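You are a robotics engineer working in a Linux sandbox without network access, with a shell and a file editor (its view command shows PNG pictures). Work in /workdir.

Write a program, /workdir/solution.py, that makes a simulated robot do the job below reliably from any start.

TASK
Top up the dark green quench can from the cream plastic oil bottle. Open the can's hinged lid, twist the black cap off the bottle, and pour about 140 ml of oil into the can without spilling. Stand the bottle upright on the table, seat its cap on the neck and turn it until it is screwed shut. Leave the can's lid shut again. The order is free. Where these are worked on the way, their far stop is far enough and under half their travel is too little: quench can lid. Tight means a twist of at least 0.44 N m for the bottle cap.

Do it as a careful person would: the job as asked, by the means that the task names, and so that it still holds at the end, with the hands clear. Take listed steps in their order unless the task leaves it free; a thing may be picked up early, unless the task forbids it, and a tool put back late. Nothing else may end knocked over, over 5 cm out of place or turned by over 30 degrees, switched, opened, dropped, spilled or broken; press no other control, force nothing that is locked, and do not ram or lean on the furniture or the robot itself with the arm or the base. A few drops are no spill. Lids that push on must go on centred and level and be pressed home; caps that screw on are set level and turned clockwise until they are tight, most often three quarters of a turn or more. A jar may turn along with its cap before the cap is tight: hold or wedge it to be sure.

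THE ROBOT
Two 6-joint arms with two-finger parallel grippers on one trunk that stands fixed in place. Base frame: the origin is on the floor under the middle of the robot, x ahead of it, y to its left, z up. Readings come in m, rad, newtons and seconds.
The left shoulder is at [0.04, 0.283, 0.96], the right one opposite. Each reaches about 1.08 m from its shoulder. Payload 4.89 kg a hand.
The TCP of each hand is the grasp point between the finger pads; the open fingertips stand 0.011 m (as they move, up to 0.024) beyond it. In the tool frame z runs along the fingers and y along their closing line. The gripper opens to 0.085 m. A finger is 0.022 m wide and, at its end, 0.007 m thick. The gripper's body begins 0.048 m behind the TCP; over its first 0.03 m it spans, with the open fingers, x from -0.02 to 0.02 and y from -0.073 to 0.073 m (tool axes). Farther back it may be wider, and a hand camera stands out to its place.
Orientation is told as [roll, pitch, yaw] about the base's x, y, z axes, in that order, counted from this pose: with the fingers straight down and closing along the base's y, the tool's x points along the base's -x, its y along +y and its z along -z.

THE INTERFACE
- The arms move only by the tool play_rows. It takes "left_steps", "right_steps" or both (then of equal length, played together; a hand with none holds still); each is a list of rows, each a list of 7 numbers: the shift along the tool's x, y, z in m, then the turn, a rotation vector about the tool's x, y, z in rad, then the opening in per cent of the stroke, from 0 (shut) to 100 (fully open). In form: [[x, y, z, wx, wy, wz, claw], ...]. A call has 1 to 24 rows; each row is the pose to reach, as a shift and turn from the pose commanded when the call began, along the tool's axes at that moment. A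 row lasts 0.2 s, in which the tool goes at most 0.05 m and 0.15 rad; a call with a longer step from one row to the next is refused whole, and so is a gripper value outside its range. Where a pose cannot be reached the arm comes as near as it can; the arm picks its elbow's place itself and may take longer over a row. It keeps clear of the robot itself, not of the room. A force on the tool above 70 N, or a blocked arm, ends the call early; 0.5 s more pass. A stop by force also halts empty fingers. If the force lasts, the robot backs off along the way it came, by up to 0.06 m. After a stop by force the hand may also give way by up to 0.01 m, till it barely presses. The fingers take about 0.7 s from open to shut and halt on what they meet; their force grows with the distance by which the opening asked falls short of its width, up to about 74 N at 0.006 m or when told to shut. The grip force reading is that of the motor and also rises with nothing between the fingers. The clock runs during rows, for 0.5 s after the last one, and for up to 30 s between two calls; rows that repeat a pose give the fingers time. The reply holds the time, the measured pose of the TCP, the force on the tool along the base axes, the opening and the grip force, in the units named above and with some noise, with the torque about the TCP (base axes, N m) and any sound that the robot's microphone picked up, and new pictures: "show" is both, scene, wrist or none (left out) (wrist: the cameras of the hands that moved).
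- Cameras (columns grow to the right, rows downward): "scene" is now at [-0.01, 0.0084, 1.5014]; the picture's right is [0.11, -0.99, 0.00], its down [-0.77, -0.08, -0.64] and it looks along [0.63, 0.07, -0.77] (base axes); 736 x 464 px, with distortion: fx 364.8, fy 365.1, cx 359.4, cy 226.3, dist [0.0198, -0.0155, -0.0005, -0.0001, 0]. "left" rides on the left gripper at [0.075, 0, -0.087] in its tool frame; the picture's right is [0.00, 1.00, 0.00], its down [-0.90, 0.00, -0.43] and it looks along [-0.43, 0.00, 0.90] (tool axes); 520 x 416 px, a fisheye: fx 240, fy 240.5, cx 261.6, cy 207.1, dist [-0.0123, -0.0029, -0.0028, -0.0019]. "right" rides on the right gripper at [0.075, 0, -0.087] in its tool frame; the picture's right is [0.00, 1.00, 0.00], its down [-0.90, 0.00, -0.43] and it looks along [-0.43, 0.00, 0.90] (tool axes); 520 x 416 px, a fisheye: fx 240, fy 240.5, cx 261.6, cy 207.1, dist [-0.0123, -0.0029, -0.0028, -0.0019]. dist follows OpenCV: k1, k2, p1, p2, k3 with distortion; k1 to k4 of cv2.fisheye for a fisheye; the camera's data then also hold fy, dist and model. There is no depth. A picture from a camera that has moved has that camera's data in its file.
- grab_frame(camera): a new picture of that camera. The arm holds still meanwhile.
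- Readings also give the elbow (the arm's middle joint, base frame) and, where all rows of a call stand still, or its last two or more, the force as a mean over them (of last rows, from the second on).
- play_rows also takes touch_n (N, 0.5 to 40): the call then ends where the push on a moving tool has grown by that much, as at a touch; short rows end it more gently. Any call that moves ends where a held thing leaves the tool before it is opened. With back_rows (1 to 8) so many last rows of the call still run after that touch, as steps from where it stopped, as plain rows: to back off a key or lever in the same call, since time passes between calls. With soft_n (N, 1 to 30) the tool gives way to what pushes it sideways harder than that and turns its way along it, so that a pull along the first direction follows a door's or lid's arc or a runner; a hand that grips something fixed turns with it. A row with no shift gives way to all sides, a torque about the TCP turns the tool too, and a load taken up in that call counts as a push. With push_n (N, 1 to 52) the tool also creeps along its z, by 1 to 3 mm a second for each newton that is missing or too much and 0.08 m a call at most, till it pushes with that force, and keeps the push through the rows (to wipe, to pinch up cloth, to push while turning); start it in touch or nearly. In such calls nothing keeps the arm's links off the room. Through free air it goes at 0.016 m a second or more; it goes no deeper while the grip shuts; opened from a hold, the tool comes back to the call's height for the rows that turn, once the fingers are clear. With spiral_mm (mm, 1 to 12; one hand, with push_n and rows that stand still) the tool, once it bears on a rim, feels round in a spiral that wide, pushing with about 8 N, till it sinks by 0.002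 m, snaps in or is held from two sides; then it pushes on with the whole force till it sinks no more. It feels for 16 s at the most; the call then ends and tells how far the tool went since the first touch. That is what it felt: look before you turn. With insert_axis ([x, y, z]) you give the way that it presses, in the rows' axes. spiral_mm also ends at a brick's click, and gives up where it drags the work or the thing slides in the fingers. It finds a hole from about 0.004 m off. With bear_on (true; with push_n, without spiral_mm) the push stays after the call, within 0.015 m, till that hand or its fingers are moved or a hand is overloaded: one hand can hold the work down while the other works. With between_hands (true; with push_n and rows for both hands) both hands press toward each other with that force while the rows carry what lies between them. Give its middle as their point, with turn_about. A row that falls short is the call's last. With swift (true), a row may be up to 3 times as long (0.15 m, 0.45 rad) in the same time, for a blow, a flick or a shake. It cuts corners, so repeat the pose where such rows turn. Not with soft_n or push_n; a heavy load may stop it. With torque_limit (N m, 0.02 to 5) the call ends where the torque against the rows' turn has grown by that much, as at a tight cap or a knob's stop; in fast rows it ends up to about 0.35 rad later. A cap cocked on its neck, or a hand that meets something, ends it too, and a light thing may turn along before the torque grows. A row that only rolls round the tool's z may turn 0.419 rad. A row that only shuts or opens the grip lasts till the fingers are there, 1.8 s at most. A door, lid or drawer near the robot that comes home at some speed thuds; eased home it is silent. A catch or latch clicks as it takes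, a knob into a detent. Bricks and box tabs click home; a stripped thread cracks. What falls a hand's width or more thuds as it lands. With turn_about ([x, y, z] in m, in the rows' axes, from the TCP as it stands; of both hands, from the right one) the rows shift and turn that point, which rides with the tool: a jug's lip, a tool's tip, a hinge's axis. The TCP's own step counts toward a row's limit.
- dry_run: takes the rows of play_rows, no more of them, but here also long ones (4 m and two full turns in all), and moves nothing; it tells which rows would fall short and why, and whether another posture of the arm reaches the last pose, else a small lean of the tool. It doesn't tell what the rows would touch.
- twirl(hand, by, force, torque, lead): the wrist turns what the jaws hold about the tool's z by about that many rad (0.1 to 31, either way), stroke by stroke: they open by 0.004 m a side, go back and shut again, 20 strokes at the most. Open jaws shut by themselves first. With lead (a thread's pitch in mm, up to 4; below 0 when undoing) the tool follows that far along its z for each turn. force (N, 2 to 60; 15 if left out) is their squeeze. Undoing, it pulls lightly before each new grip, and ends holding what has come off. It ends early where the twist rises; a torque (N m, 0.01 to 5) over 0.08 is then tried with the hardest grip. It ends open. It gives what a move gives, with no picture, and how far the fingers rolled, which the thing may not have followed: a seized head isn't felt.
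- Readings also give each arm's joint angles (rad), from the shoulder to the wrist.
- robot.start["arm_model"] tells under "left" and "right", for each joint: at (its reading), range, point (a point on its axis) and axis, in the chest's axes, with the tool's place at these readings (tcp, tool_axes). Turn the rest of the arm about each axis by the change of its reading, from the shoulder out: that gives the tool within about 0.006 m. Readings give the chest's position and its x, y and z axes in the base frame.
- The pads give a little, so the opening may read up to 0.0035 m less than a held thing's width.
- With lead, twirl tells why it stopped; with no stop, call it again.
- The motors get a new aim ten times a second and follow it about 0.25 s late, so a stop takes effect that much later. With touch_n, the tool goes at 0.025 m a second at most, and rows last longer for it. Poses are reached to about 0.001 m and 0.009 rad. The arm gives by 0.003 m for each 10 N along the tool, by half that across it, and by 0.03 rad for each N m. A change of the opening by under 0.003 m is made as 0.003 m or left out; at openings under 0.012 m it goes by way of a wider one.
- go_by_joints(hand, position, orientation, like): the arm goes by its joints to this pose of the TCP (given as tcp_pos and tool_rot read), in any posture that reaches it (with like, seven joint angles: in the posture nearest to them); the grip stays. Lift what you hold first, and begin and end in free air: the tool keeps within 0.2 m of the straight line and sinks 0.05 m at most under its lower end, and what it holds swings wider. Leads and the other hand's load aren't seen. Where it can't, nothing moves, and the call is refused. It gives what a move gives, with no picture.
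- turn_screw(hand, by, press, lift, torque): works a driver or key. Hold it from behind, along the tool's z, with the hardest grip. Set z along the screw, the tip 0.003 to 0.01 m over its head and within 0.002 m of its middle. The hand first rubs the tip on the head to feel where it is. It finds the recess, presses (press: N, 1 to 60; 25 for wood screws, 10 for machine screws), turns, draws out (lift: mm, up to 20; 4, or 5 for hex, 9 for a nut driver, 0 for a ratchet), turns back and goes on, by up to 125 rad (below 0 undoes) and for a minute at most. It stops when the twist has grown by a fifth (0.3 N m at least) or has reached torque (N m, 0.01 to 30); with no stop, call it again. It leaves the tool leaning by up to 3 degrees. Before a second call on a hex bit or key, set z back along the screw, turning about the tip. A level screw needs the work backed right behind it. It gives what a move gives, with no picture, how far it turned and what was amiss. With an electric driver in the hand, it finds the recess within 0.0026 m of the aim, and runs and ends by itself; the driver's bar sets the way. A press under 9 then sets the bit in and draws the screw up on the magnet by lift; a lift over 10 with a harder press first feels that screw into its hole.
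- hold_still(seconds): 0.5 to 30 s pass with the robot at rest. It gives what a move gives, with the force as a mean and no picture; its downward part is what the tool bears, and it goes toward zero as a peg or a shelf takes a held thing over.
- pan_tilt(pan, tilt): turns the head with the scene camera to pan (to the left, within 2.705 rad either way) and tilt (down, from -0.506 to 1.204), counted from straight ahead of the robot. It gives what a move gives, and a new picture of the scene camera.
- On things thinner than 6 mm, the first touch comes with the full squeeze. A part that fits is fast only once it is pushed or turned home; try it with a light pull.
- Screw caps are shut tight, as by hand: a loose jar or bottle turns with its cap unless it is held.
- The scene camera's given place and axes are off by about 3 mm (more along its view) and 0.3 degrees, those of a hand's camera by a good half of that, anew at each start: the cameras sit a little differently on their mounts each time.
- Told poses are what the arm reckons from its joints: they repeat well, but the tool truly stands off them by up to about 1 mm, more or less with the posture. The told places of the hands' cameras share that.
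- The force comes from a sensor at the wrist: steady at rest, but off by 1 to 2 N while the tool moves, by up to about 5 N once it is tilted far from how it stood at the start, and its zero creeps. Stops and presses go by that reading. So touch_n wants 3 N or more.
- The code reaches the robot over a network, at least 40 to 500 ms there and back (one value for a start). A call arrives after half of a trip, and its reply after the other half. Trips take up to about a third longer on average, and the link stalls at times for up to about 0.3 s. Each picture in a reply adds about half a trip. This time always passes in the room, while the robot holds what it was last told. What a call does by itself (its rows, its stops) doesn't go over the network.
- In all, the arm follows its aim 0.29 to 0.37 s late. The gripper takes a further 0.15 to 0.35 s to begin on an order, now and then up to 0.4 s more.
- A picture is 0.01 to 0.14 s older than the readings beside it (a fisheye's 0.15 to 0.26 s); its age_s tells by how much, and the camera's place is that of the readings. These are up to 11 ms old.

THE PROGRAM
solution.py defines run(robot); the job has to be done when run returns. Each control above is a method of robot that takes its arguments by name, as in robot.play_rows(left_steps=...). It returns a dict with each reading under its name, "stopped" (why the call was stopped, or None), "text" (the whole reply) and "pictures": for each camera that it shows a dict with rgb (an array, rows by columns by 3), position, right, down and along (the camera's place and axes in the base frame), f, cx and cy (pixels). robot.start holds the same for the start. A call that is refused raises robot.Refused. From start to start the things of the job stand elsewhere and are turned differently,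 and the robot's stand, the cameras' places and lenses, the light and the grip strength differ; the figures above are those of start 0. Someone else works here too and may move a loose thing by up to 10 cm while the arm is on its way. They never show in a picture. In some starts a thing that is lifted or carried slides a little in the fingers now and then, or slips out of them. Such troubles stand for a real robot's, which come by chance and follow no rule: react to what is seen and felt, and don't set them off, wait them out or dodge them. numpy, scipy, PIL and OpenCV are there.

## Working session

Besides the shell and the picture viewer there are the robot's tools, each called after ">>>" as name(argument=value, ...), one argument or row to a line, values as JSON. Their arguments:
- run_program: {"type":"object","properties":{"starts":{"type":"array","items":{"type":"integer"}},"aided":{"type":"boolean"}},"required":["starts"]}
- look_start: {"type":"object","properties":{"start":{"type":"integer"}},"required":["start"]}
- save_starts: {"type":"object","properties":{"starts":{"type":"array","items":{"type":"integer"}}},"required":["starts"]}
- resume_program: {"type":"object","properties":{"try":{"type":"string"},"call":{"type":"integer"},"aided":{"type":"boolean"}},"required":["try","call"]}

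Start 0 reads:
time_s: 0.0
left_tcp_pos: [0.5172, 0.2171, 1.2163]
left_tool_rot: [0.0, 0.0, 0.0]
left_ft_force: [0.0, 0.0, 0.0]
left_ft_torque: [0.0, 0.0, 0.0]
left_grip_width: 0.0851
left_grasp_force: 0.0
left_joint angles: [0.147, -0.009, 0.0, 1.391, 1.382, 1.571, 0.147]
left_elbow: [0.056, 0.4141, 1.3849]
right_tcp_pos: [0.3662, -0.1283, 1.2867]
right_tool_rot: [0.0, 0.0, 0.0]
right_ft_force: [0.0, 0.0, 0.0]
right_ft_torque: [0.0, 0.0, 0.0]
right_grip_width: 0.0851
right_grasp_force: 0.1
right_joint angles: [0.438, -0.145, 0.0, 1.328, 1.183, 1.571, 0.438]
right_elbow: [0.001, -0.4399, 1.38]
chest position: [0.0001, 0.0, 0.9599]
chest axes: [[1.0, -0.0002, 0.0], [0.0002, 1.0, 0.0], [0.0, 0.0, 1.0]]
head pan, tilt: [0.11, 0.883]
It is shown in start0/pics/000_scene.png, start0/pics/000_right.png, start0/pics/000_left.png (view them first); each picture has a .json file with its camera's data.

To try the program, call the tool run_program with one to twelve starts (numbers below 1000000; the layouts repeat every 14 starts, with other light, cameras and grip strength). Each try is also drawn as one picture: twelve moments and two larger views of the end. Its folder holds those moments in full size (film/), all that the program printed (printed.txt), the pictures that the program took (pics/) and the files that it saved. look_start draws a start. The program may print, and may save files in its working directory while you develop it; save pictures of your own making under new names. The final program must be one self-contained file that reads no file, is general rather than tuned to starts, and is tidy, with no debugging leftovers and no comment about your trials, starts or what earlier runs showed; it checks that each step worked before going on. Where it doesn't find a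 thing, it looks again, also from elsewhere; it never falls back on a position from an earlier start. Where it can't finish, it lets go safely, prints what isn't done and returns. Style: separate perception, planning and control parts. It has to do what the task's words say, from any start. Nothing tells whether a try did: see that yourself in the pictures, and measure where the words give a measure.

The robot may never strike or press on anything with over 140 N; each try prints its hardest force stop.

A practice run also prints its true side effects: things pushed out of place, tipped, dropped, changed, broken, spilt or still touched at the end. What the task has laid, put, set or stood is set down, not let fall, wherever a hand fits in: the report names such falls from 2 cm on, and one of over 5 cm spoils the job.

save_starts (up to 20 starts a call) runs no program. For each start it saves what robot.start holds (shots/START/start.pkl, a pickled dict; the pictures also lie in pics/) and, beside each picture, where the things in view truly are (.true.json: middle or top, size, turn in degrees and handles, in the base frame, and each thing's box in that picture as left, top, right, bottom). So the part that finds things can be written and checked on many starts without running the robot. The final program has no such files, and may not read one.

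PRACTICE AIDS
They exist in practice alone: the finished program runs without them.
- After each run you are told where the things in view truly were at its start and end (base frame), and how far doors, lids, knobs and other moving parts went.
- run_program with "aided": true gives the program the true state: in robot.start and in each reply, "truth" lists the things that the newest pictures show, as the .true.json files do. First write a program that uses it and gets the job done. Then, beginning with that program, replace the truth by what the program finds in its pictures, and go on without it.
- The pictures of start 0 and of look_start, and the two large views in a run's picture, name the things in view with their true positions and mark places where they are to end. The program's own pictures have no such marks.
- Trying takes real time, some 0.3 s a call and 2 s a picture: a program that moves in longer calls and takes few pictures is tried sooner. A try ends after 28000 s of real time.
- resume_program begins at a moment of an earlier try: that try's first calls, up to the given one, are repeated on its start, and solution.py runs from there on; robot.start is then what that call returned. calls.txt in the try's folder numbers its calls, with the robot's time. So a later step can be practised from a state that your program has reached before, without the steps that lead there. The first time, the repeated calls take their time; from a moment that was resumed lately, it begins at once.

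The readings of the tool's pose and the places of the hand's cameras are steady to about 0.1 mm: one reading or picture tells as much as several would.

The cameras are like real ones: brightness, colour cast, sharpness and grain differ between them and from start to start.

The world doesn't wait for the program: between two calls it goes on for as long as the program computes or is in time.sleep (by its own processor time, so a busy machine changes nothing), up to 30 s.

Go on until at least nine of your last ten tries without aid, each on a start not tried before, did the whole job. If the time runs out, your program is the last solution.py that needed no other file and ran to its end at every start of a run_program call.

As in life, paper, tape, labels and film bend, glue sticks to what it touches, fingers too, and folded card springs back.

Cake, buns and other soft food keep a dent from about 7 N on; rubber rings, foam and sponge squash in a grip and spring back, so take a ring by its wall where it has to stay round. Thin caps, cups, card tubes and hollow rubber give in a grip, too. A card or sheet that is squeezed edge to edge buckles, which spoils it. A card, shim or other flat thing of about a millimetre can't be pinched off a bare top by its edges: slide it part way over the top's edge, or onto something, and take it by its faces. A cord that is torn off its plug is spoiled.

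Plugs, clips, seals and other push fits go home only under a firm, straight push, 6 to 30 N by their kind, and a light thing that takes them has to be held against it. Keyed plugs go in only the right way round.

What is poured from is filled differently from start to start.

```bash
cd /workdir; ls -laR . | head -50; for f in start0/pics/*.json; do echo $f; cat $f; echo; done; nproc; python3 -V; python3 -c "import cv2, scipy, numpy; print(cv2.__version__, scipy.__version__, numpy.__version__)"
```

```text
.:
total 16
drwxr-xr-x  4 agent agent 4096 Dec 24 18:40 .
drwxr-xr-x 22 root  root  4096 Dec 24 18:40 ..
drwxr-xr-x  2 agent agent 4096 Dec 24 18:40 pics
drwxr-xr-x  3 agent agent 4096 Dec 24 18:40 start0

./pics:
total 8
drwxr-xr-x 2 agent agent 4096 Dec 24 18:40 .
drwxr-xr-x 4 agent agent 4096 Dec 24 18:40 ..

./start0:
total 12
drwxr-xr-x 3 agent agent 4096 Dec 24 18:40 .
drwxr-xr-x 4 agent agent 4096 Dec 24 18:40 ..
drwxr-xr-x 2 agent agent 4096 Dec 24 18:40 pics

./start0/pics:
total 1068
drwxr-xr-x 2 agent agent   4096 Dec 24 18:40 .
drwxr-xr-x 3 agent agent   4096 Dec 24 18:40 ..
-rw-r--r-- 1 agent agent    275 Jan  1  1970 000_left.json
-rw-r--r-- 1 agent agent 310953 Jan  1  1970 000_left.png
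-rw-r--r-- 1 agent agent    276 Jan  1  1970 000_right.json
-rw-r--r-- 1 agent agent 313460 Jan  1  1970 000_right.png
-rw-r--r-- 1 agent agent    276 Jan  1  1970 000_scene.json
-rw-r--r-- 1 agent agent 444338 Jan  1  1970 000_scene.png
start0/pics/000_left.json
{"position": [0.4417, 0.2162, 1.3032], "right": [0.0007, 1.0, 0.0002], "down": [0.9026, -0.0007, 0.4304], "along": [0.4304, -0.0001, -0.9026], "f": 240.0, "cx": 261.6, "cy": 207.1, "fy": 240.5, "dist": [-0.0123, -0.0029, -0.0028, -0.0019], "model": "fisheye", "age_s": 0.178}
start0/pics/000_right.json
{"position": [0.2919, -0.1281, 1.3741], "right": [0.0012, 1.0, 0.0003], "down": [0.9026, -0.0013, 0.4305], "along": [0.4305, -0.0002, -0.9026], "f": 240.0, "cx": 261.6, "cy": 207.1, "fy": 240.5, "dist": [-0.0123, -0.0029, -0.0028, -0.0019], "model": "fisheye", "age_s": 0.226}
start0/pics/000_scene.json
{"position": [-0.01, 0.0084, 1.5014], "right": [0.1095, -0.994, 0.0], "down": [-0.7676, -0.0846, -0.6353], "along": [0.6315, 0.0696, -0.7723], "f": 364.8, "cx": 359.4, "cy": 226.3, "fy": 365.1, "dist": [0.0198, -0.0155, -0.0005, -0.0001, 0], "model": "radial", "age_s": 0.039}
2
Python 3.13.15
4.12.0 1.16.1 2.3.5
```

View /workdir/start0/pics/000_scene.png

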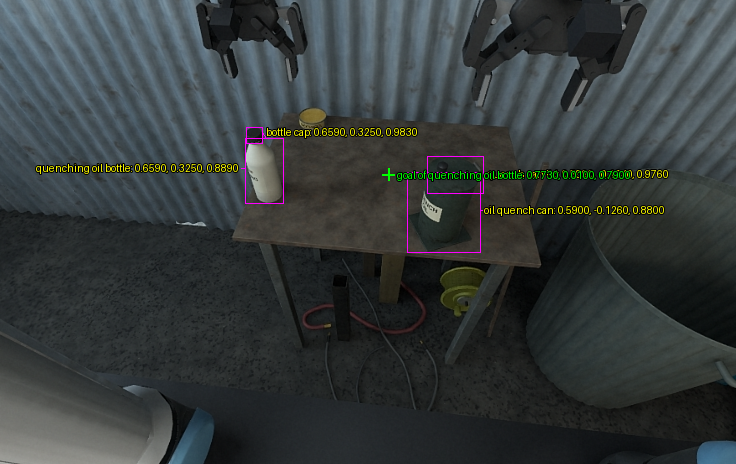

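View /workdir/start0/pics/000_right.png

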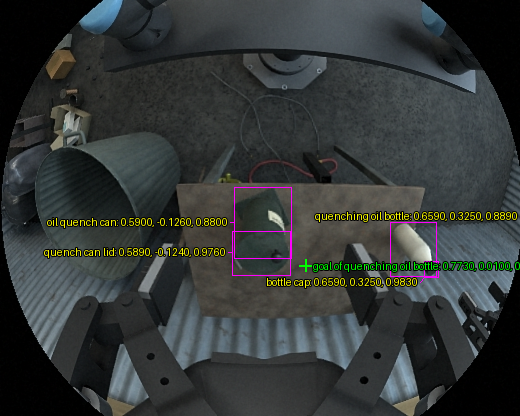

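View /workdir/start0/pics/000_left.png

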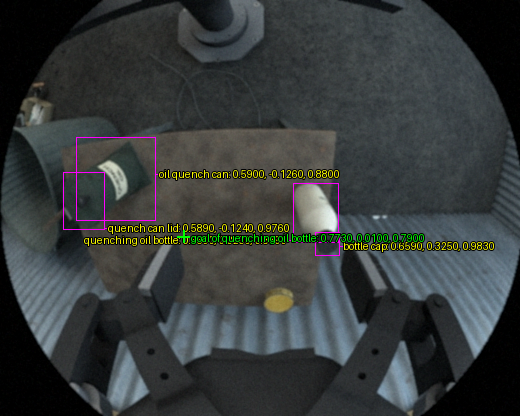

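>>> save_starts(
  starts=[0,1,2,3,4,5,6,7,8,9,10,11,12,13],
)

```text
shots/0: start.pkl, pics/000_scene.true.json, pics/000_right.true.json, pics/000_left.true.json
shots/1: start.pkl, pics/000_scene.true.json, pics/000_right.true.json, pics/000_left.true.json
shots/2: start.pkl, pics/000_scene.true.json, pics/000_right.true.json, pics/000_left.true.json
shots/3: start.pkl, pics/000_scene.true.json, pics/000_right.true.json, pics/000_left.true.json
shots/4: start.pkl, pics/000_scene.true.json, pics/000_right.true.json, pics/000_left.true.json
shots/5: start.pkl, pics/000_scene.true.json, pics/000_right.true.json, pics/000_left.true.json
shots/6: start.pkl, pics/000_scene.true.json, pics/000_right.true.json, pics/000_left.true.json
shots/7: start.pkl, pics/000_scene.true.json, pics/000_right.true.json, pics/000_left.true.json
shots/8: start.pkl, pics/000_scene.true.json, pics/000_right.true.json, pics/000_left.true.json
shots/9: start.pkl, pics/000_scene.true.json, pics/000_right.true.json, pics/000_left.true.json
shots/10: start.pkl, pics/000_scene.true.json, pics/000_right.true.json, pics/000_left.true.json
shots/11: start.pkl, pics/000_scene.true.json, pics/000_right.true.json, pics/000_left.true.json
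shots/12: start.pkl, pics/000_scene.true.json, pics/000_right.true.json, pics/000_left.true.json
shots/13: start.pkl, pics/000_scene.true.json, pics/000_right.true.json, pics/000_left.true.json
```

```bash
cd /workdir; ls shots/0 shots/0/pics; cat shots/0/pics/000_scene.true.json; echo; python3 -c "
import pickle
d=pickle.load(open('shots/0/start.pkl','rb'))
for k,v in d.items():
    if k=='pictures':
        for c,p in v.items(): print(c,{a:(b if a!='rgb' else b.shape) for a,b in p.items()})
    else: print(repr(k),':',v)
"
```

```text
shots/0:
pics
start.pkl

shots/0/pics:
000_left.json
000_left.png
000_left.true.json
000_right.json
000_right.png
000_right.true.json
000_scene.json
000_scene.png
000_scene.true.json
{"time_s": 0.0, "things": [{"name": "quench can lid", "centre": [0.589, -0.124, 0.976], "handles": [[0.578, -0.099, 1.0]], "moves": "turns", "axis": [0.91, 0.41, 0.0], "pivot": [0.614, -0.18, 0.974], "now": -0.0, "shut_open": [0.0, 105.0], "box": [427, 156, 483, 193]}, {"name": "quenching oil bottle", "centre": [0.659, 0.325, 0.889], "size": [0.07, 0.07, 0.198], "yaw": -168.0, "tilt": 0, "foot_top_z": [0.79, 0.988], "box": [245, 138, 283, 203]}, {"name": "oil quench can", "centre": [0.59, -0.126, 0.88], "size": [0.12, 0.12, 0.18], "yaw": -156.0, "tilt": 0, "foot_top_z": [0.79, 0.97], "box": [407, 172, 480, 252]}, {"name": "welding table", "top": [0.773, 0.01, 0.79], "size": [0.68, 0.475], "yaw": -90.0}, {"name": "bottle cap", "centre": [0.659, 0.325, 0.983], "size": [0.036, 0.036, 0.016], "yaw": -168.0, "tilt": 0, "foot_top_z": [0.975, 0.991], "box": [246, 127, 262, 143]}]}
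'stopped' : None
'text' : time_s: 0.0
left_tcp_pos: [0.5172, 0.2171, 1.2163]
left_tool_rot: [0.0, 0.0, 0.0]
left_ft_force: [0.0, 0.0, 0.0]
left_ft_torque: [0.0, 0.0, 0.0]
left_grip_width: 0.0851
left_grasp_force: 0.0
left_joint angles: [0.147, -0.009, 0.0, 1.391, 1.382, 1.571, 0.147]
left_elbow: [0.056, 0.4141, 1.3849]
right_tcp_pos: [0.3662, -0.1283, 1.2867]
right_tool_rot: [0.0, 0.0, 0.0]
right_ft_force: [0.0, 0.0, 0.0]
right_ft_torque: [0.0, 0.0, 0.0]
right_grip_width: 0.0851
right_grasp_force: 0.1
right_joint angles: [0.438, -0.145, 0.0, 1.328, 1.183, 1.571, 0.438]
right_elbow: [0.001, -0.4399, 1.38]
chest position: [0.0001, 0.0, 0.9599]
chest axes: [[1.0, -0.0002, 0.0], [0.0002, 1.0, 0.0], [0.0, 0.0, 1.0]]
head pan, tilt: [0.11, 0.883]
'time_s' : 0.0
'left_tcp_pos' : [0.5172, 0.2171, 1.2163]
'left_tool_rot' : [0.0, 0.0, 0.0]
'left_ft_force' : [0.0, 0.0, 0.0]
'left_ft_torque' : [0.0, 0.0, 0.0]
'left_grip_width' : 0.0851
'left_grasp_force' : 0.0
'left_joint angles' : [0.147, -0.009, 0.0, 1.391, 1.382, 1.571, 0.147]
'left_elbow' : [0.056, 0.4141, 1.3849]
'right_tcp_pos' : [0.3662, -0.1283, 1.2867]
'right_tool_rot' : [0.0, 0.0, 0.0]
'right_ft_force' : [0.0, 0.0, 0.0]
'right_ft_torque' : [0.0, 0.0, 0.0]
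'right_grip_width' : 0.0851
'right_grasp_force' : 0.1
'right_joint angles' : [0.438, -0.145, 0.0, 1.328, 1.183, 1.571, 0.438]
'right_elbow' : [0.001, -0.4399, 1.38]
'chest position' : [0.0001, 0.0, 0.9599]
'chest axes' : [[1.0, -0.0002, 0.0], [0.0002, 1.0, 0.0], [0.0, 0.0, 1.0]]
'head pan, tilt' : [0.11, 0.883]
scene {'position': array([-0.01  ,  0.0084,  1.5014]), 'right': array([ 0.1095, -0.994 ,  0.    ]), 'down': array([-0.7676, -0.0846, -0.6353]), 'along': array([ 0.6315,  0.0696, -0.7723]), 'f': 364.8, 'cx': 359.4, 'cy': 226.3, 'fy': 365.1, 'dist': array([ 0.0198, -0.0155, -0.0005, -0.0001,  0.    ]), 'model': 'radial', 'age_s': 0.039, 'rgb': (464, 736, 3)}
right {'position': array([ 0.2919, -0.1281,  1.3741]), 'right': array([1.2e-03, 1.0e+00, 3.0e-04]), 'down': array([ 0.9026, -0.0013,  0.4305]), 'along': array([ 4.305e-01, -2.000e-04, -9.026e-01]), 'f': 240.0, 'cx': 261.6, 'cy': 207.1, 'fy': 240.5, 'dist': array([-0.0123, -0.0029, -0.0028, -0.0019]), 'model': 'fisheye', 'age_s': 0.226, 'rgb': (416, 520, 3)}
left {'position': array([0.4417, 0.2162, 1.3032]), 'right': array([7.e-04, 1.e+00, 2.e-04]), 'down': array([ 9.026e-01, -7.000e-04,  4.304e-01]), 'along': array([ 4.304e-01, -1.000e-04, -9.026e-01]), 'f': 240.0, 'cx': 261.6, 'cy': 207.1, 'fy': 240.5, 'dist': array([-0.0123, -0.0029, -0.0028, -0.0019]), 'model': 'fisheye', 'age_s': 0.178, 'rgb': (416, 520, 3)}
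'arm_model' : {'left': {'at': [0.14626, -0.00803, 0.0, 1.3905, 1.38213, 1.57097, 0.14643], 'range': [[-2.96706, 2.96706], [-1.65806, 1.95477], [0.0, 0.0], [0.03491, 2.86234], [-1.15192, 4.76475], [-2.96706, 2.96706], [-3.05433, 3.05433]], 'point': [[0.06, 0.42, 0.0], [0.0399, 0.2835, 0.0], [0.0399, 0.2835, 0.0], [0.0556, 0.4136, 0.425], [0.4366, 0.3575, 0.4984], [0.4181, 0.2318, 0.4984], [0.517, 0.2173, 0.3984]], 'axis': [[0.0, 0.0, -1.0], [0.1457, 0.9893, 0.0], [0.0, 0.0, 0.0], [0.1457, 0.9893, 0.0], [-0.1457, -0.9893, 0.0], [0.9893, -0.1457, -0.0003], [0.0003, -0.0001, 1.0]], 'slides': [False, False, False, False, False, False, False], 'tcp': [0.5169, 0.2173, 0.2563], 'tool_axes': [[-1.0, -0.0003, 0.0003], [-0.0003, 1.0, 0.0001], [-0.0003, 0.0001, -1.0]]}, 'right': {'at': [0.4386, -0.14573, 0.0, 1.32854, 1.18264, 1.5708, 0.43878], 'range': [[-2.96706, 2.96706], [-1.65806, 1.95477], [0.0, 0.0], [0.03491, 2.86234], [-1.15192, 4.76475], [-2.96706, 2.96706], [-3.05433, 3.05433]], 'point': [[0.06, -0.42, 0.0], [0.0014, -0.2951, 0.0], [0.0014, -0.2951, 0.0], [0.0012, -0.4399, 0.4205], [0.3297, -0.2858, 0.5688], [0.2758, -0.1708, 0.5688], [0.3663, -0.1283, 0.4688]], 'axis': [[0.0, 0.0, 1.0], [-0.4246, 0.9054, 0.0], [0.0, 0.0, 0.0], [-0.4246, 0.9054, 0.0], [0.4246, -0.9054, 0.0], [-0.9054, -0.4246, 0.0002], [-0.0002, -0.0001, -1.0]], 'slides': [False, False, False, False, False, False, False], 'tcp': [0.3663, -0.1284, 0.3267], 'tool_axes': [[-1.0, 0.0002, 0.0002], [0.0002, 1.0, -0.0001], [-0.0002, -0.0001, -1.0]]}}
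```

```bash
cd /workdir; python3 -c "
import json,pickle
for s in range(14):
    t=json.load(open(f'shots/{s}/pics/000_scene.true.json'))
    d=pickle.load(open(f'shots/{s}/start.pkl','rb'))
    print(s, d['left_tcp_pos'], d['right_tcp_pos'], d['chest position'] if 'chest position' in d else '')
    for x in (t if isinstance(t,list) else t['things']): print('   ',x)
"
python3 -c "
from PIL import Image
W=Image.new('RGB',(736*3,464*5))
for s in range(14):
    W.paste(Image.open(f'/workdir/shots/{s}/pics/000_scene.png'),((s%3)*736,(s//3)*464))
W.save('/workdir/pics/all.png')
"
```

```text
0 [0.5172, 0.2171, 1.2163] [0.3662, -0.1283, 1.2867] [0.0001, 0.0, 0.9599]
    {'name': 'quench can lid', 'centre': [0.589, -0.124, 0.976], 'handles': [[0.578, -0.099, 1.0]], 'moves': 'turns', 'axis': [0.91, 0.41, 0.0], 'pivot': [0.614, -0.18, 0.974], 'now': -0.0, 'shut_open': [0.0, 105.0], 'box': [427, 156, 483, 193]}
    {'name': 'quenching oil bottle', 'centre': [0.659, 0.325, 0.889], 'size': [0.07, 0.07, 0.198], 'yaw': -168.0, 'tilt': 0, 'foot_top_z': [0.79, 0.988], 'box': [245, 138, 283, 203]}
    {'name': 'oil quench can', 'centre': [0.59, -0.126, 0.88], 'size': [0.12, 0.12, 0.18], 'yaw': -156.0, 'tilt': 0, 'foot_top_z': [0.79, 0.97], 'box': [407, 172, 480, 252]}
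    {'name': 'welding table', 'top': [0.773, 0.01, 0.79], 'size': [0.68, 0.475], 'yaw': -90.0}
    {'name': 'bottle cap', 'centre': [0.659, 0.325, 0.983], 'size': [0.036, 0.036, 0.016], 'yaw': -168.0, 'tilt': 0, 'foot_top_z': [0.975, 0.991], 'box': [246, 127, 262, 143]}
1 [0.4441, 0.1671, 1.2278] [0.5416, -0.2542, 1.2093] [-0.0, -0.0, 0.96]
    {'name': 'quench can lid', 'centre': [0.792, -0.243, 0.976], 'handles': [[0.787, -0.216, 1.0]], 'moves': 'turns', 'axis': [0.99, 0.17, 0.0], 'pivot': [0.802, -0.303, 0.974], 'now': -0.0, 'shut_open': [0.0, 105.0], 'box': [353, 181, 389, 200]}
    {'name': 'quenching oil bottle', 'centre': [0.67, 0.146, 0.889], 'size': [0.07, 0.07, 0.198], 'yaw': -51.0, 'tilt': 0, 'foot_top_z': [0.79, 0.988], 'box': [237, 231, 270, 284]}
    {'name': 'oil quench can', 'centre': [0.792, -0.245, 0.88], 'size': [0.12, 0.12, 0.18], 'yaw': -170.0, 'tilt': 0, 'foot_top_z': [0.79, 0.97], 'box': [348, 188, 391, 246]}
    {'name': 'welding table', 'top': [0.823, 0.01, 0.79], 'size': [0.68, 0.475], 'yaw': -90.0}
    {'name': 'bottle cap', 'centre': [0.67, 0.146, 0.983], 'size': [0.036, 0.036, 0.016], 'yaw': -51.0, 'tilt': 0, 'foot_top_z': [0.975, 0.991], 'box': [236, 223, 252, 236]}
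2 [0.3529, 0.1616, 1.2967] [0.3583, -0.1488, 1.3036] [-0.0001, 0.0, 0.9599]
    {'name': 'quench can lid', 'centre': [0.806, -0.159, 0.976], 'handles': [[0.832, -0.169, 1.0]], 'moves': 'turns', 'axis': [-0.35, -0.94, 0.0], 'pivot': [0.749, -0.138, 0.974], 'now': -0.0, 'shut_open': [0.0, 105.0], 'box': [374, 141, 416, 175]}
    {'name': 'quenching oil bottle', 'centre': [0.786, 0.111, 0.889], 'size': [0.07, 0.07, 0.198], 'yaw': 83.0, 'tilt': 0, 'foot_top_z': [0.79, 0.988], 'box': [282, 167, 312, 227]}
    {'name': 'oil quench can', 'centre': [0.804, -0.159, 0.88], 'size': [0.12, 0.12, 0.18], 'yaw': 70.0, 'tilt': 0, 'foot_top_z': [0.79, 0.97], 'box': [367, 164, 414, 228]}
    {'name': 'welding table', 'top': [0.822, -0.083, 0.79], 'size': [0.68, 0.475], 'yaw': -45.0}
3 [0.3719, 0.1119, 1.2818] [0.4782, -0.2923, 1.2453] [-0.0002, 0.0001, 0.9599]
    {'name': 'quench can lid', 'centre': [0.805, -0.194, 0.976], 'handles': [[0.777, -0.196, 1.0]], 'moves': 'turns', 'axis': [-0.05, 1.0, 0.0], 'pivot': [0.866, -0.191, 0.974], 'now': -0.0, 'shut_open': [0.0, 105.0], 'box': [404, 225, 440, 249]}
    {'name': 'quenching oil bottle', 'centre': [0.709, 0.07, 0.889], 'size': [0.07, 0.07, 0.198], 'yaw': 27.0, 'tilt': 0, 'foot_top_z': [0.79, 0.988], 'box': [323, 257, 348, 311]}
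    {'name': 'oil quench can', 'centre': [0.807, -0.194, 0.88], 'size': [0.12, 0.12, 0.18], 'yaw': -87.0, 'tilt': 0, 'foot_top_z': [0.79, 0.97], 'box': [396, 241, 439, 294]}
    {'name': 'welding table', 'top': [0.723, 0.06, 0.79], 'size': [0.68, 0.475], 'yaw': -90.0}
4 [0.3798, 0.0806, 1.2272] [0.4692, -0.3066, 1.2196] [0.0, -0.0001, 0.9601]
    {'name': 'quench can lid', 'centre': [0.736, -0.297, 0.976], 'handles': [[0.742, -0.324, 1.0]], 'moves': 'turns', 'axis': [-0.98, -0.19, 0.0], 'pivot': [0.725, -0.237, 0.974], 'now': -0.0, 'shut_open': [0.0, 105.0], 'box': [451, 133, 496, 160]}
    {'name': 'quenching oil bottle', 'centre': [0.708, -0.113, 0.889], 'size': [0.07, 0.07, 0.198], 'yaw': 161.0, 'tilt': 0, 'foot_top_z': [0.79, 0.988], 'box': [391, 153, 419, 207]}
    {'name': 'oil quench can', 'centre': [0.736, -0.295, 0.88], 'size': [0.12, 0.12, 0.18], 'yaw': 11.0, 'tilt': 0, 'foot_top_z': [0.79, 0.97], 'box': [435, 149, 492, 211]}
    {'name': 'welding table', 'top': [0.723, 0.01, 0.79], 'size': [0.68, 0.475], 'yaw': -90.0}
    {'name': 'bottle cap', 'centre': [0.708, -0.113, 0.983], 'size': [0.036, 0.036, 0.016], 'yaw': 161.0, 'tilt': 0, 'foot_top_z': [0.975, 0.991], 'box': [402, 143, 416, 156]}
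5 [0.366, 0.129, 1.2686] [0.3859, -0.2753, 1.2847] [0.0001, -0.0001, 0.96]
    {'name': 'quench can lid', 'centre': [0.734, -0.261, 0.976], 'handles': [[0.726, -0.234, 1.0]], 'moves': 'turns', 'axis': [0.96, 0.29, 0.0], 'pivot': [0.752, -0.32, 0.974], 'now': -0.0, 'shut_open': [0.0, 105.0], 'box': [470, 206, 522, 235]}
    {'name': 'quenching oil bottle', 'centre': [0.519, 0.108, 0.889], 'size': [0.07, 0.07, 0.198], 'yaw': 33.0, 'tilt': 0, 'foot_top_z': [0.79, 0.988], 'box': [312, 279, 347, 347]}
    {'name': 'oil quench can', 'centre': [0.735, -0.263, 0.88], 'size': [0.12, 0.12, 0.18], 'yaw': -163.0, 'tilt': 0, 'foot_top_z': [0.79, 0.97], 'box': [450, 220, 519, 294]}
    {'name': 'welding table', 'top': [0.723, 0.01, 0.79], 'size': [0.68, 0.475], 'yaw': -90.0}
    {'name': 'bottle cap', 'centre': [0.519, 0.108, 0.983], 'size': [0.036, 0.036, 0.016], 'yaw': 33.0, 'tilt': 0, 'foot_top_z': [0.975, 0.991], 'box': [318, 266, 336, 284]}
6 [0.4606, 0.1132, 1.2043] [0.4817, -0.2864, 1.2066] [0.0, -0.0002, 0.96]
    {'name': 'quench can lid', 'centre': [0.889, -0.145, 0.976], 'handles': [[0.868, -0.126, 1.0]], 'moves': 'turns', 'axis': [0.65, 0.76, 0.0], 'pivot': [0.936, -0.185, 0.974], 'now': -0.0, 'shut_open': [0.0, 105.0], 'box': [290, 150, 324, 171]}
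    {'name': 'quenching oil bottle', 'centre': [0.542, 0.04, 0.889], 'size': [0.07, 0.07, 0.198], 'yaw': -13.0, 'tilt': 0, 'foot_top_z': [0.79, 0.988], 'box': [248, 249, 285, 306]}
    {'name': 'oil quench can', 'centre': [0.891, -0.146, 0.88], 'size': [0.12, 0.12, 0.18], 'yaw': -131.0, 'tilt': 0, 'foot_top_z': [0.79, 0.97], 'box': [290, 164, 334, 219]}
    {'name': 'welding table', 'top': [0.773, -0.04, 0.79], 'size': [0.68, 0.475], 'yaw': -90.0}
    {'name': 'bottle cap', 'centre': [0.542, 0.04, 0.983], 'size': [0.036, 0.036, 0.016], 'yaw': -13.0, 'tilt': 0, 'foot_top_z': [0.975, 0.991], 'box': [248, 239, 266, 256]}
7 [0.3788, 0.0842, 1.2867] [0.43, -0.1994, 1.2485] [-0.0, -0.0001, 0.96]
    {'name': 'quench can lid', 'centre': [0.829, -0.263, 0.976], 'handles': [[0.803, -0.272, 1.0]], 'moves': 'turns', 'axis': [-0.34, 0.94, 0.0], 'pivot': [0.886, -0.242, 0.974], 'now': -0.0, 'shut_open': [0.0, 105.0], 'box': [349, 227, 385, 248]}
    {'name': 'quenching oil bottle', 'centre': [0.701, 0.049, 0.889], 'size': [0.07, 0.07, 0.198], 'yaw': -127.0, 'tilt': 0, 'foot_top_z': [0.79, 0.988], 'box': [254, 280, 286, 340]}
    {'name': 'oil quench can', 'centre': [0.831, -0.262, 0.88], 'size': [0.12, 0.12, 0.18], 'yaw': -70.0, 'tilt': 0, 'foot_top_z': [0.79, 0.97], 'box': [342, 242, 391, 300]}
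    {'name': 'welding table', 'top': [0.822, -0.24, 0.79], 'size': [0.68, 0.475], 'yaw': -90.0}
    {'name': 'bottle cap', 'centre': [0.701, 0.049, 0.983], 'size': [0.036, 0.036, 0.016], 'yaw': -127.0, 'tilt': 0, 'foot_top_z': [0.975, 0.991], 'box': [256, 271, 272, 285]}
8 [0.3867, 0.0361, 1.2048] [0.4665, -0.3112, 1.2651] [0.0001, 0.0, 0.9601]
    {'name': 'quench can lid', 'centre': [0.579, -0.275, 0.976], 'handles': [[0.58, -0.247, 1.0]], 'moves': 'turns', 'axis': [1.0, -0.03, 0.0], 'pivot': [0.577, -0.336, 0.974], 'now': -0.0, 'shut_open': [0.0, 105.0], 'box': [404, 214, 454, 244]}
    {'name': 'quenching oil bottle', 'centre': [0.543, -0.001, 0.889], 'size': [0.07, 0.07, 0.198], 'yaw': 134.0, 'tilt': 0, 'foot_top_z': [0.79, 0.988], 'box': [300, 252, 332, 312]}
    {'name': 'oil quench can', 'centre': [0.579, -0.277, 0.88], 'size': [0.12, 0.12, 0.18], 'yaw': 178.0, 'tilt': 0, 'foot_top_z': [0.79, 0.97], 'box': [392, 228, 452, 297]}
    {'name': 'welding table', 'top': [0.723, -0.04, 0.79], 'size': [0.68, 0.475], 'yaw': -90.0}
    {'name': 'bottle cap', 'centre': [0.543, -0.001, 0.983], 'size': [0.036, 0.036, 0.016], 'yaw': 134.0, 'tilt': 0, 'foot_top_z': [0.975, 0.991], 'box': [305, 240, 321, 257]}
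9 [0.4438, 0.166, 1.2167] [0.4294, -0.2011, 1.2606] [-0.0, -0.0003, 0.96]
    {'name': 'quench can lid', 'centre': [0.853, -0.069, 0.976], 'handles': [[0.873, -0.088, 1.0]], 'moves': 'turns', 'axis': [-0.71, -0.71, 0.0], 'pivot': [0.81, -0.026, 0.974], 'now': -0.0, 'shut_open': [0.0, 105.0], 'box': [278, 182, 315, 210]}
    {'name': 'quenching oil bottle', 'centre': [0.584, 0.104, 0.889], 'size': [0.07, 0.07, 0.198], 'yaw': 169.0, 'tilt': 0, 'foot_top_z': [0.79, 0.988], 'box': [227, 268, 267, 330]}
    {'name': 'oil quench can', 'centre': [0.852, -0.067, 0.88], 'size': [0.12, 0.12, 0.18], 'yaw': 45.0, 'tilt': 0, 'foot_top_z': [0.79, 0.97], 'box': [278, 201, 328, 260]}
    {'name': 'welding table', 'top': [0.772, -0.04, 0.79], 'size': [0.68, 0.475], 'yaw': -90.0}
    {'name': 'bottle cap', 'centre': [0.584, 0.104, 0.983], 'size': [0.036, 0.036, 0.016], 'yaw': 169.0, 'tilt': 0, 'foot_top_z': [0.975, 0.991], 'box': [228, 260, 245, 276]}
10 [0.3792, 0.0821, 1.2784] [0.379, -0.2849, 1.3093] [-0.0001, 0.0001, 0.9601]
    {'name': 'quench can lid', 'centre': [0.877, -0.239, 0.976], 'handles': [[0.904, -0.246, 1.0]], 'moves': 'turns', 'axis': [-0.28, -0.96, 0.0], 'pivot': [0.818, -0.222, 0.974], 'now': -0.0, 'shut_open': [0.0, 105.0], 'box': [370, 113, 406, 142]}
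    {'name': 'quenching oil bottle', 'centre': [0.536, -0.051, 0.889], 'size': [0.07, 0.07, 0.198], 'yaw': -10.0, 'tilt': 0, 'foot_top_z': [0.79, 0.988], 'box': [325, 215, 354, 274]}
    {'name': 'oil quench can', 'centre': [0.875, -0.238, 0.88], 'size': [0.12, 0.12, 0.18], 'yaw': 74.0, 'tilt': 0, 'foot_top_z': [0.79, 0.97], 'box': [364, 134, 404, 191]}
    {'name': 'welding table', 'top': [0.723, 0.01, 0.79], 'size': [0.68, 0.475], 'yaw': -90.0}
    {'name': 'bottle cap', 'centre': [0.536, -0.051, 0.983], 'size': [0.036, 0.036, 0.016], 'yaw': -10.0, 'tilt': 0, 'foot_top_z': [0.975, 0.991], 'box': [330, 204, 346, 220]}
11 [0.4444, 0.1654, 1.2139] [0.34, -0.1858, 1.309] [-0.0001, 0.0, 0.96]
    {'name': 'quench can lid', 'centre': [0.835, -0.259, 0.976], 'handles': [[0.807, -0.257, 1.0]], 'moves': 'turns', 'axis': [0.06, 1.0, 0.0], 'pivot': [0.896, -0.263, 0.974], 'now': -0.0, 'shut_open': [0.0, 105.0], 'box': [359, 171, 392, 191]}
    {'name': 'quenching oil bottle', 'centre': [0.724, 0.148, 0.889], 'size': [0.07, 0.07, 0.198], 'yaw': 157.0, 'tilt': 0, 'foot_top_z': [0.79, 0.988], 'box': [238, 219, 271, 272]}
    {'name': 'oil quench can', 'centre': [0.837, -0.259, 0.88], 'size': [0.12, 0.12, 0.18], 'yaw': -94.0, 'tilt': 0, 'foot_top_z': [0.79, 0.97], 'box': [356, 185, 394, 237]}
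    {'name': 'welding table', 'top': [0.823, -0.04, 0.79], 'size': [0.68, 0.475], 'yaw': -90.0}
    {'name': 'bottle cap', 'centre': [0.724, 0.148, 0.983], 'size': [0.036, 0.036, 0.016], 'yaw': 157.0, 'tilt': 0, 'foot_top_z': [0.975, 0.991], 'box': [238, 211, 253, 223]}
12 [0.3797, 0.0801, 1.2276] [0.3453, -0.1779, 1.2883] [0.0, -0.0, 0.9602]
    {'name': 'quench can lid', 'centre': [0.748, -0.262, 0.976], 'handles': [[0.75, -0.29, 1.0]], 'moves': 'turns', 'axis': [-1.0, -0.07, 0.0], 'pivot': [0.744, -0.201, 0.974], 'now': -0.0, 'shut_open': [0.0, 105.0], 'box': [388, 183, 429, 206]}
    {'name': 'quenching oil bottle', 'centre': [0.625, 0.066, 0.889], 'size': [0.07, 0.07, 0.198], 'yaw': 54.0, 'tilt': 0, 'foot_top_z': [0.79, 0.988], 'box': [288, 231, 319, 287]}
    {'name': 'oil quench can', 'centre': [0.748, -0.26, 0.88], 'size': [0.12, 0.12, 0.18], 'yaw': 4.0, 'tilt': 0, 'foot_top_z': [0.79, 0.97], 'box': [382, 196, 428, 254]}
    {'name': 'welding table', 'top': [0.823, 0.01, 0.79], 'size': [0.68, 0.475], 'yaw': -90.0}
    {'name': 'bottle cap', 'centre': [0.625, 0.066, 0.983], 'size': [0.036, 0.036, 0.016], 'yaw': 54.0, 'tilt': 0, 'foot_top_z': [0.975, 0.991], 'box': [290, 221, 306, 236]}
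13 [0.3643, 0.1323, 1.2685] [0.4669, -0.3112, 1.2704] [-0.0, -0.0, 0.9599]
    {'name': 'quench can lid', 'centre': [0.571, -0.185, 0.976], 'handles': [[0.566, -0.158, 1.0]], 'moves': 'turns', 'axis': [0.98, 0.17, 0.0], 'pivot': [0.581, -0.245, 0.974], 'now': -0.0, 'shut_open': [0.0, 105.0], 'box': [470, 264, 525, 301]}
    {'name': 'quenching oil bottle', 'centre': [0.583, 0.057, 0.889], 'size': [0.07, 0.07, 0.198], 'yaw': 110.0, 'tilt': 0, 'foot_top_z': [0.79, 0.988], 'box': [376, 263, 404, 319]}
    {'name': 'oil quench can', 'centre': [0.571, -0.187, 0.88], 'size': [0.12, 0.12, 0.18], 'yaw': -170.0, 'tilt': 0, 'foot_top_z': [0.79, 0.97], 'box': [451, 280, 523, 350]}
    {'name': 'welding table', 'top': [0.773, 0.01, 0.79], 'size': [0.68, 0.475], 'yaw': -90.0}
    {'name': 'bottle cap', 'centre': [0.583, 0.057, 0.983], 'size': [0.036, 0.036, 0.016], 'yaw': 110.0, 'tilt': 0, 'foot_top_z': [0.975, 0.991], 'box': [385, 252, 400, 267]}
```

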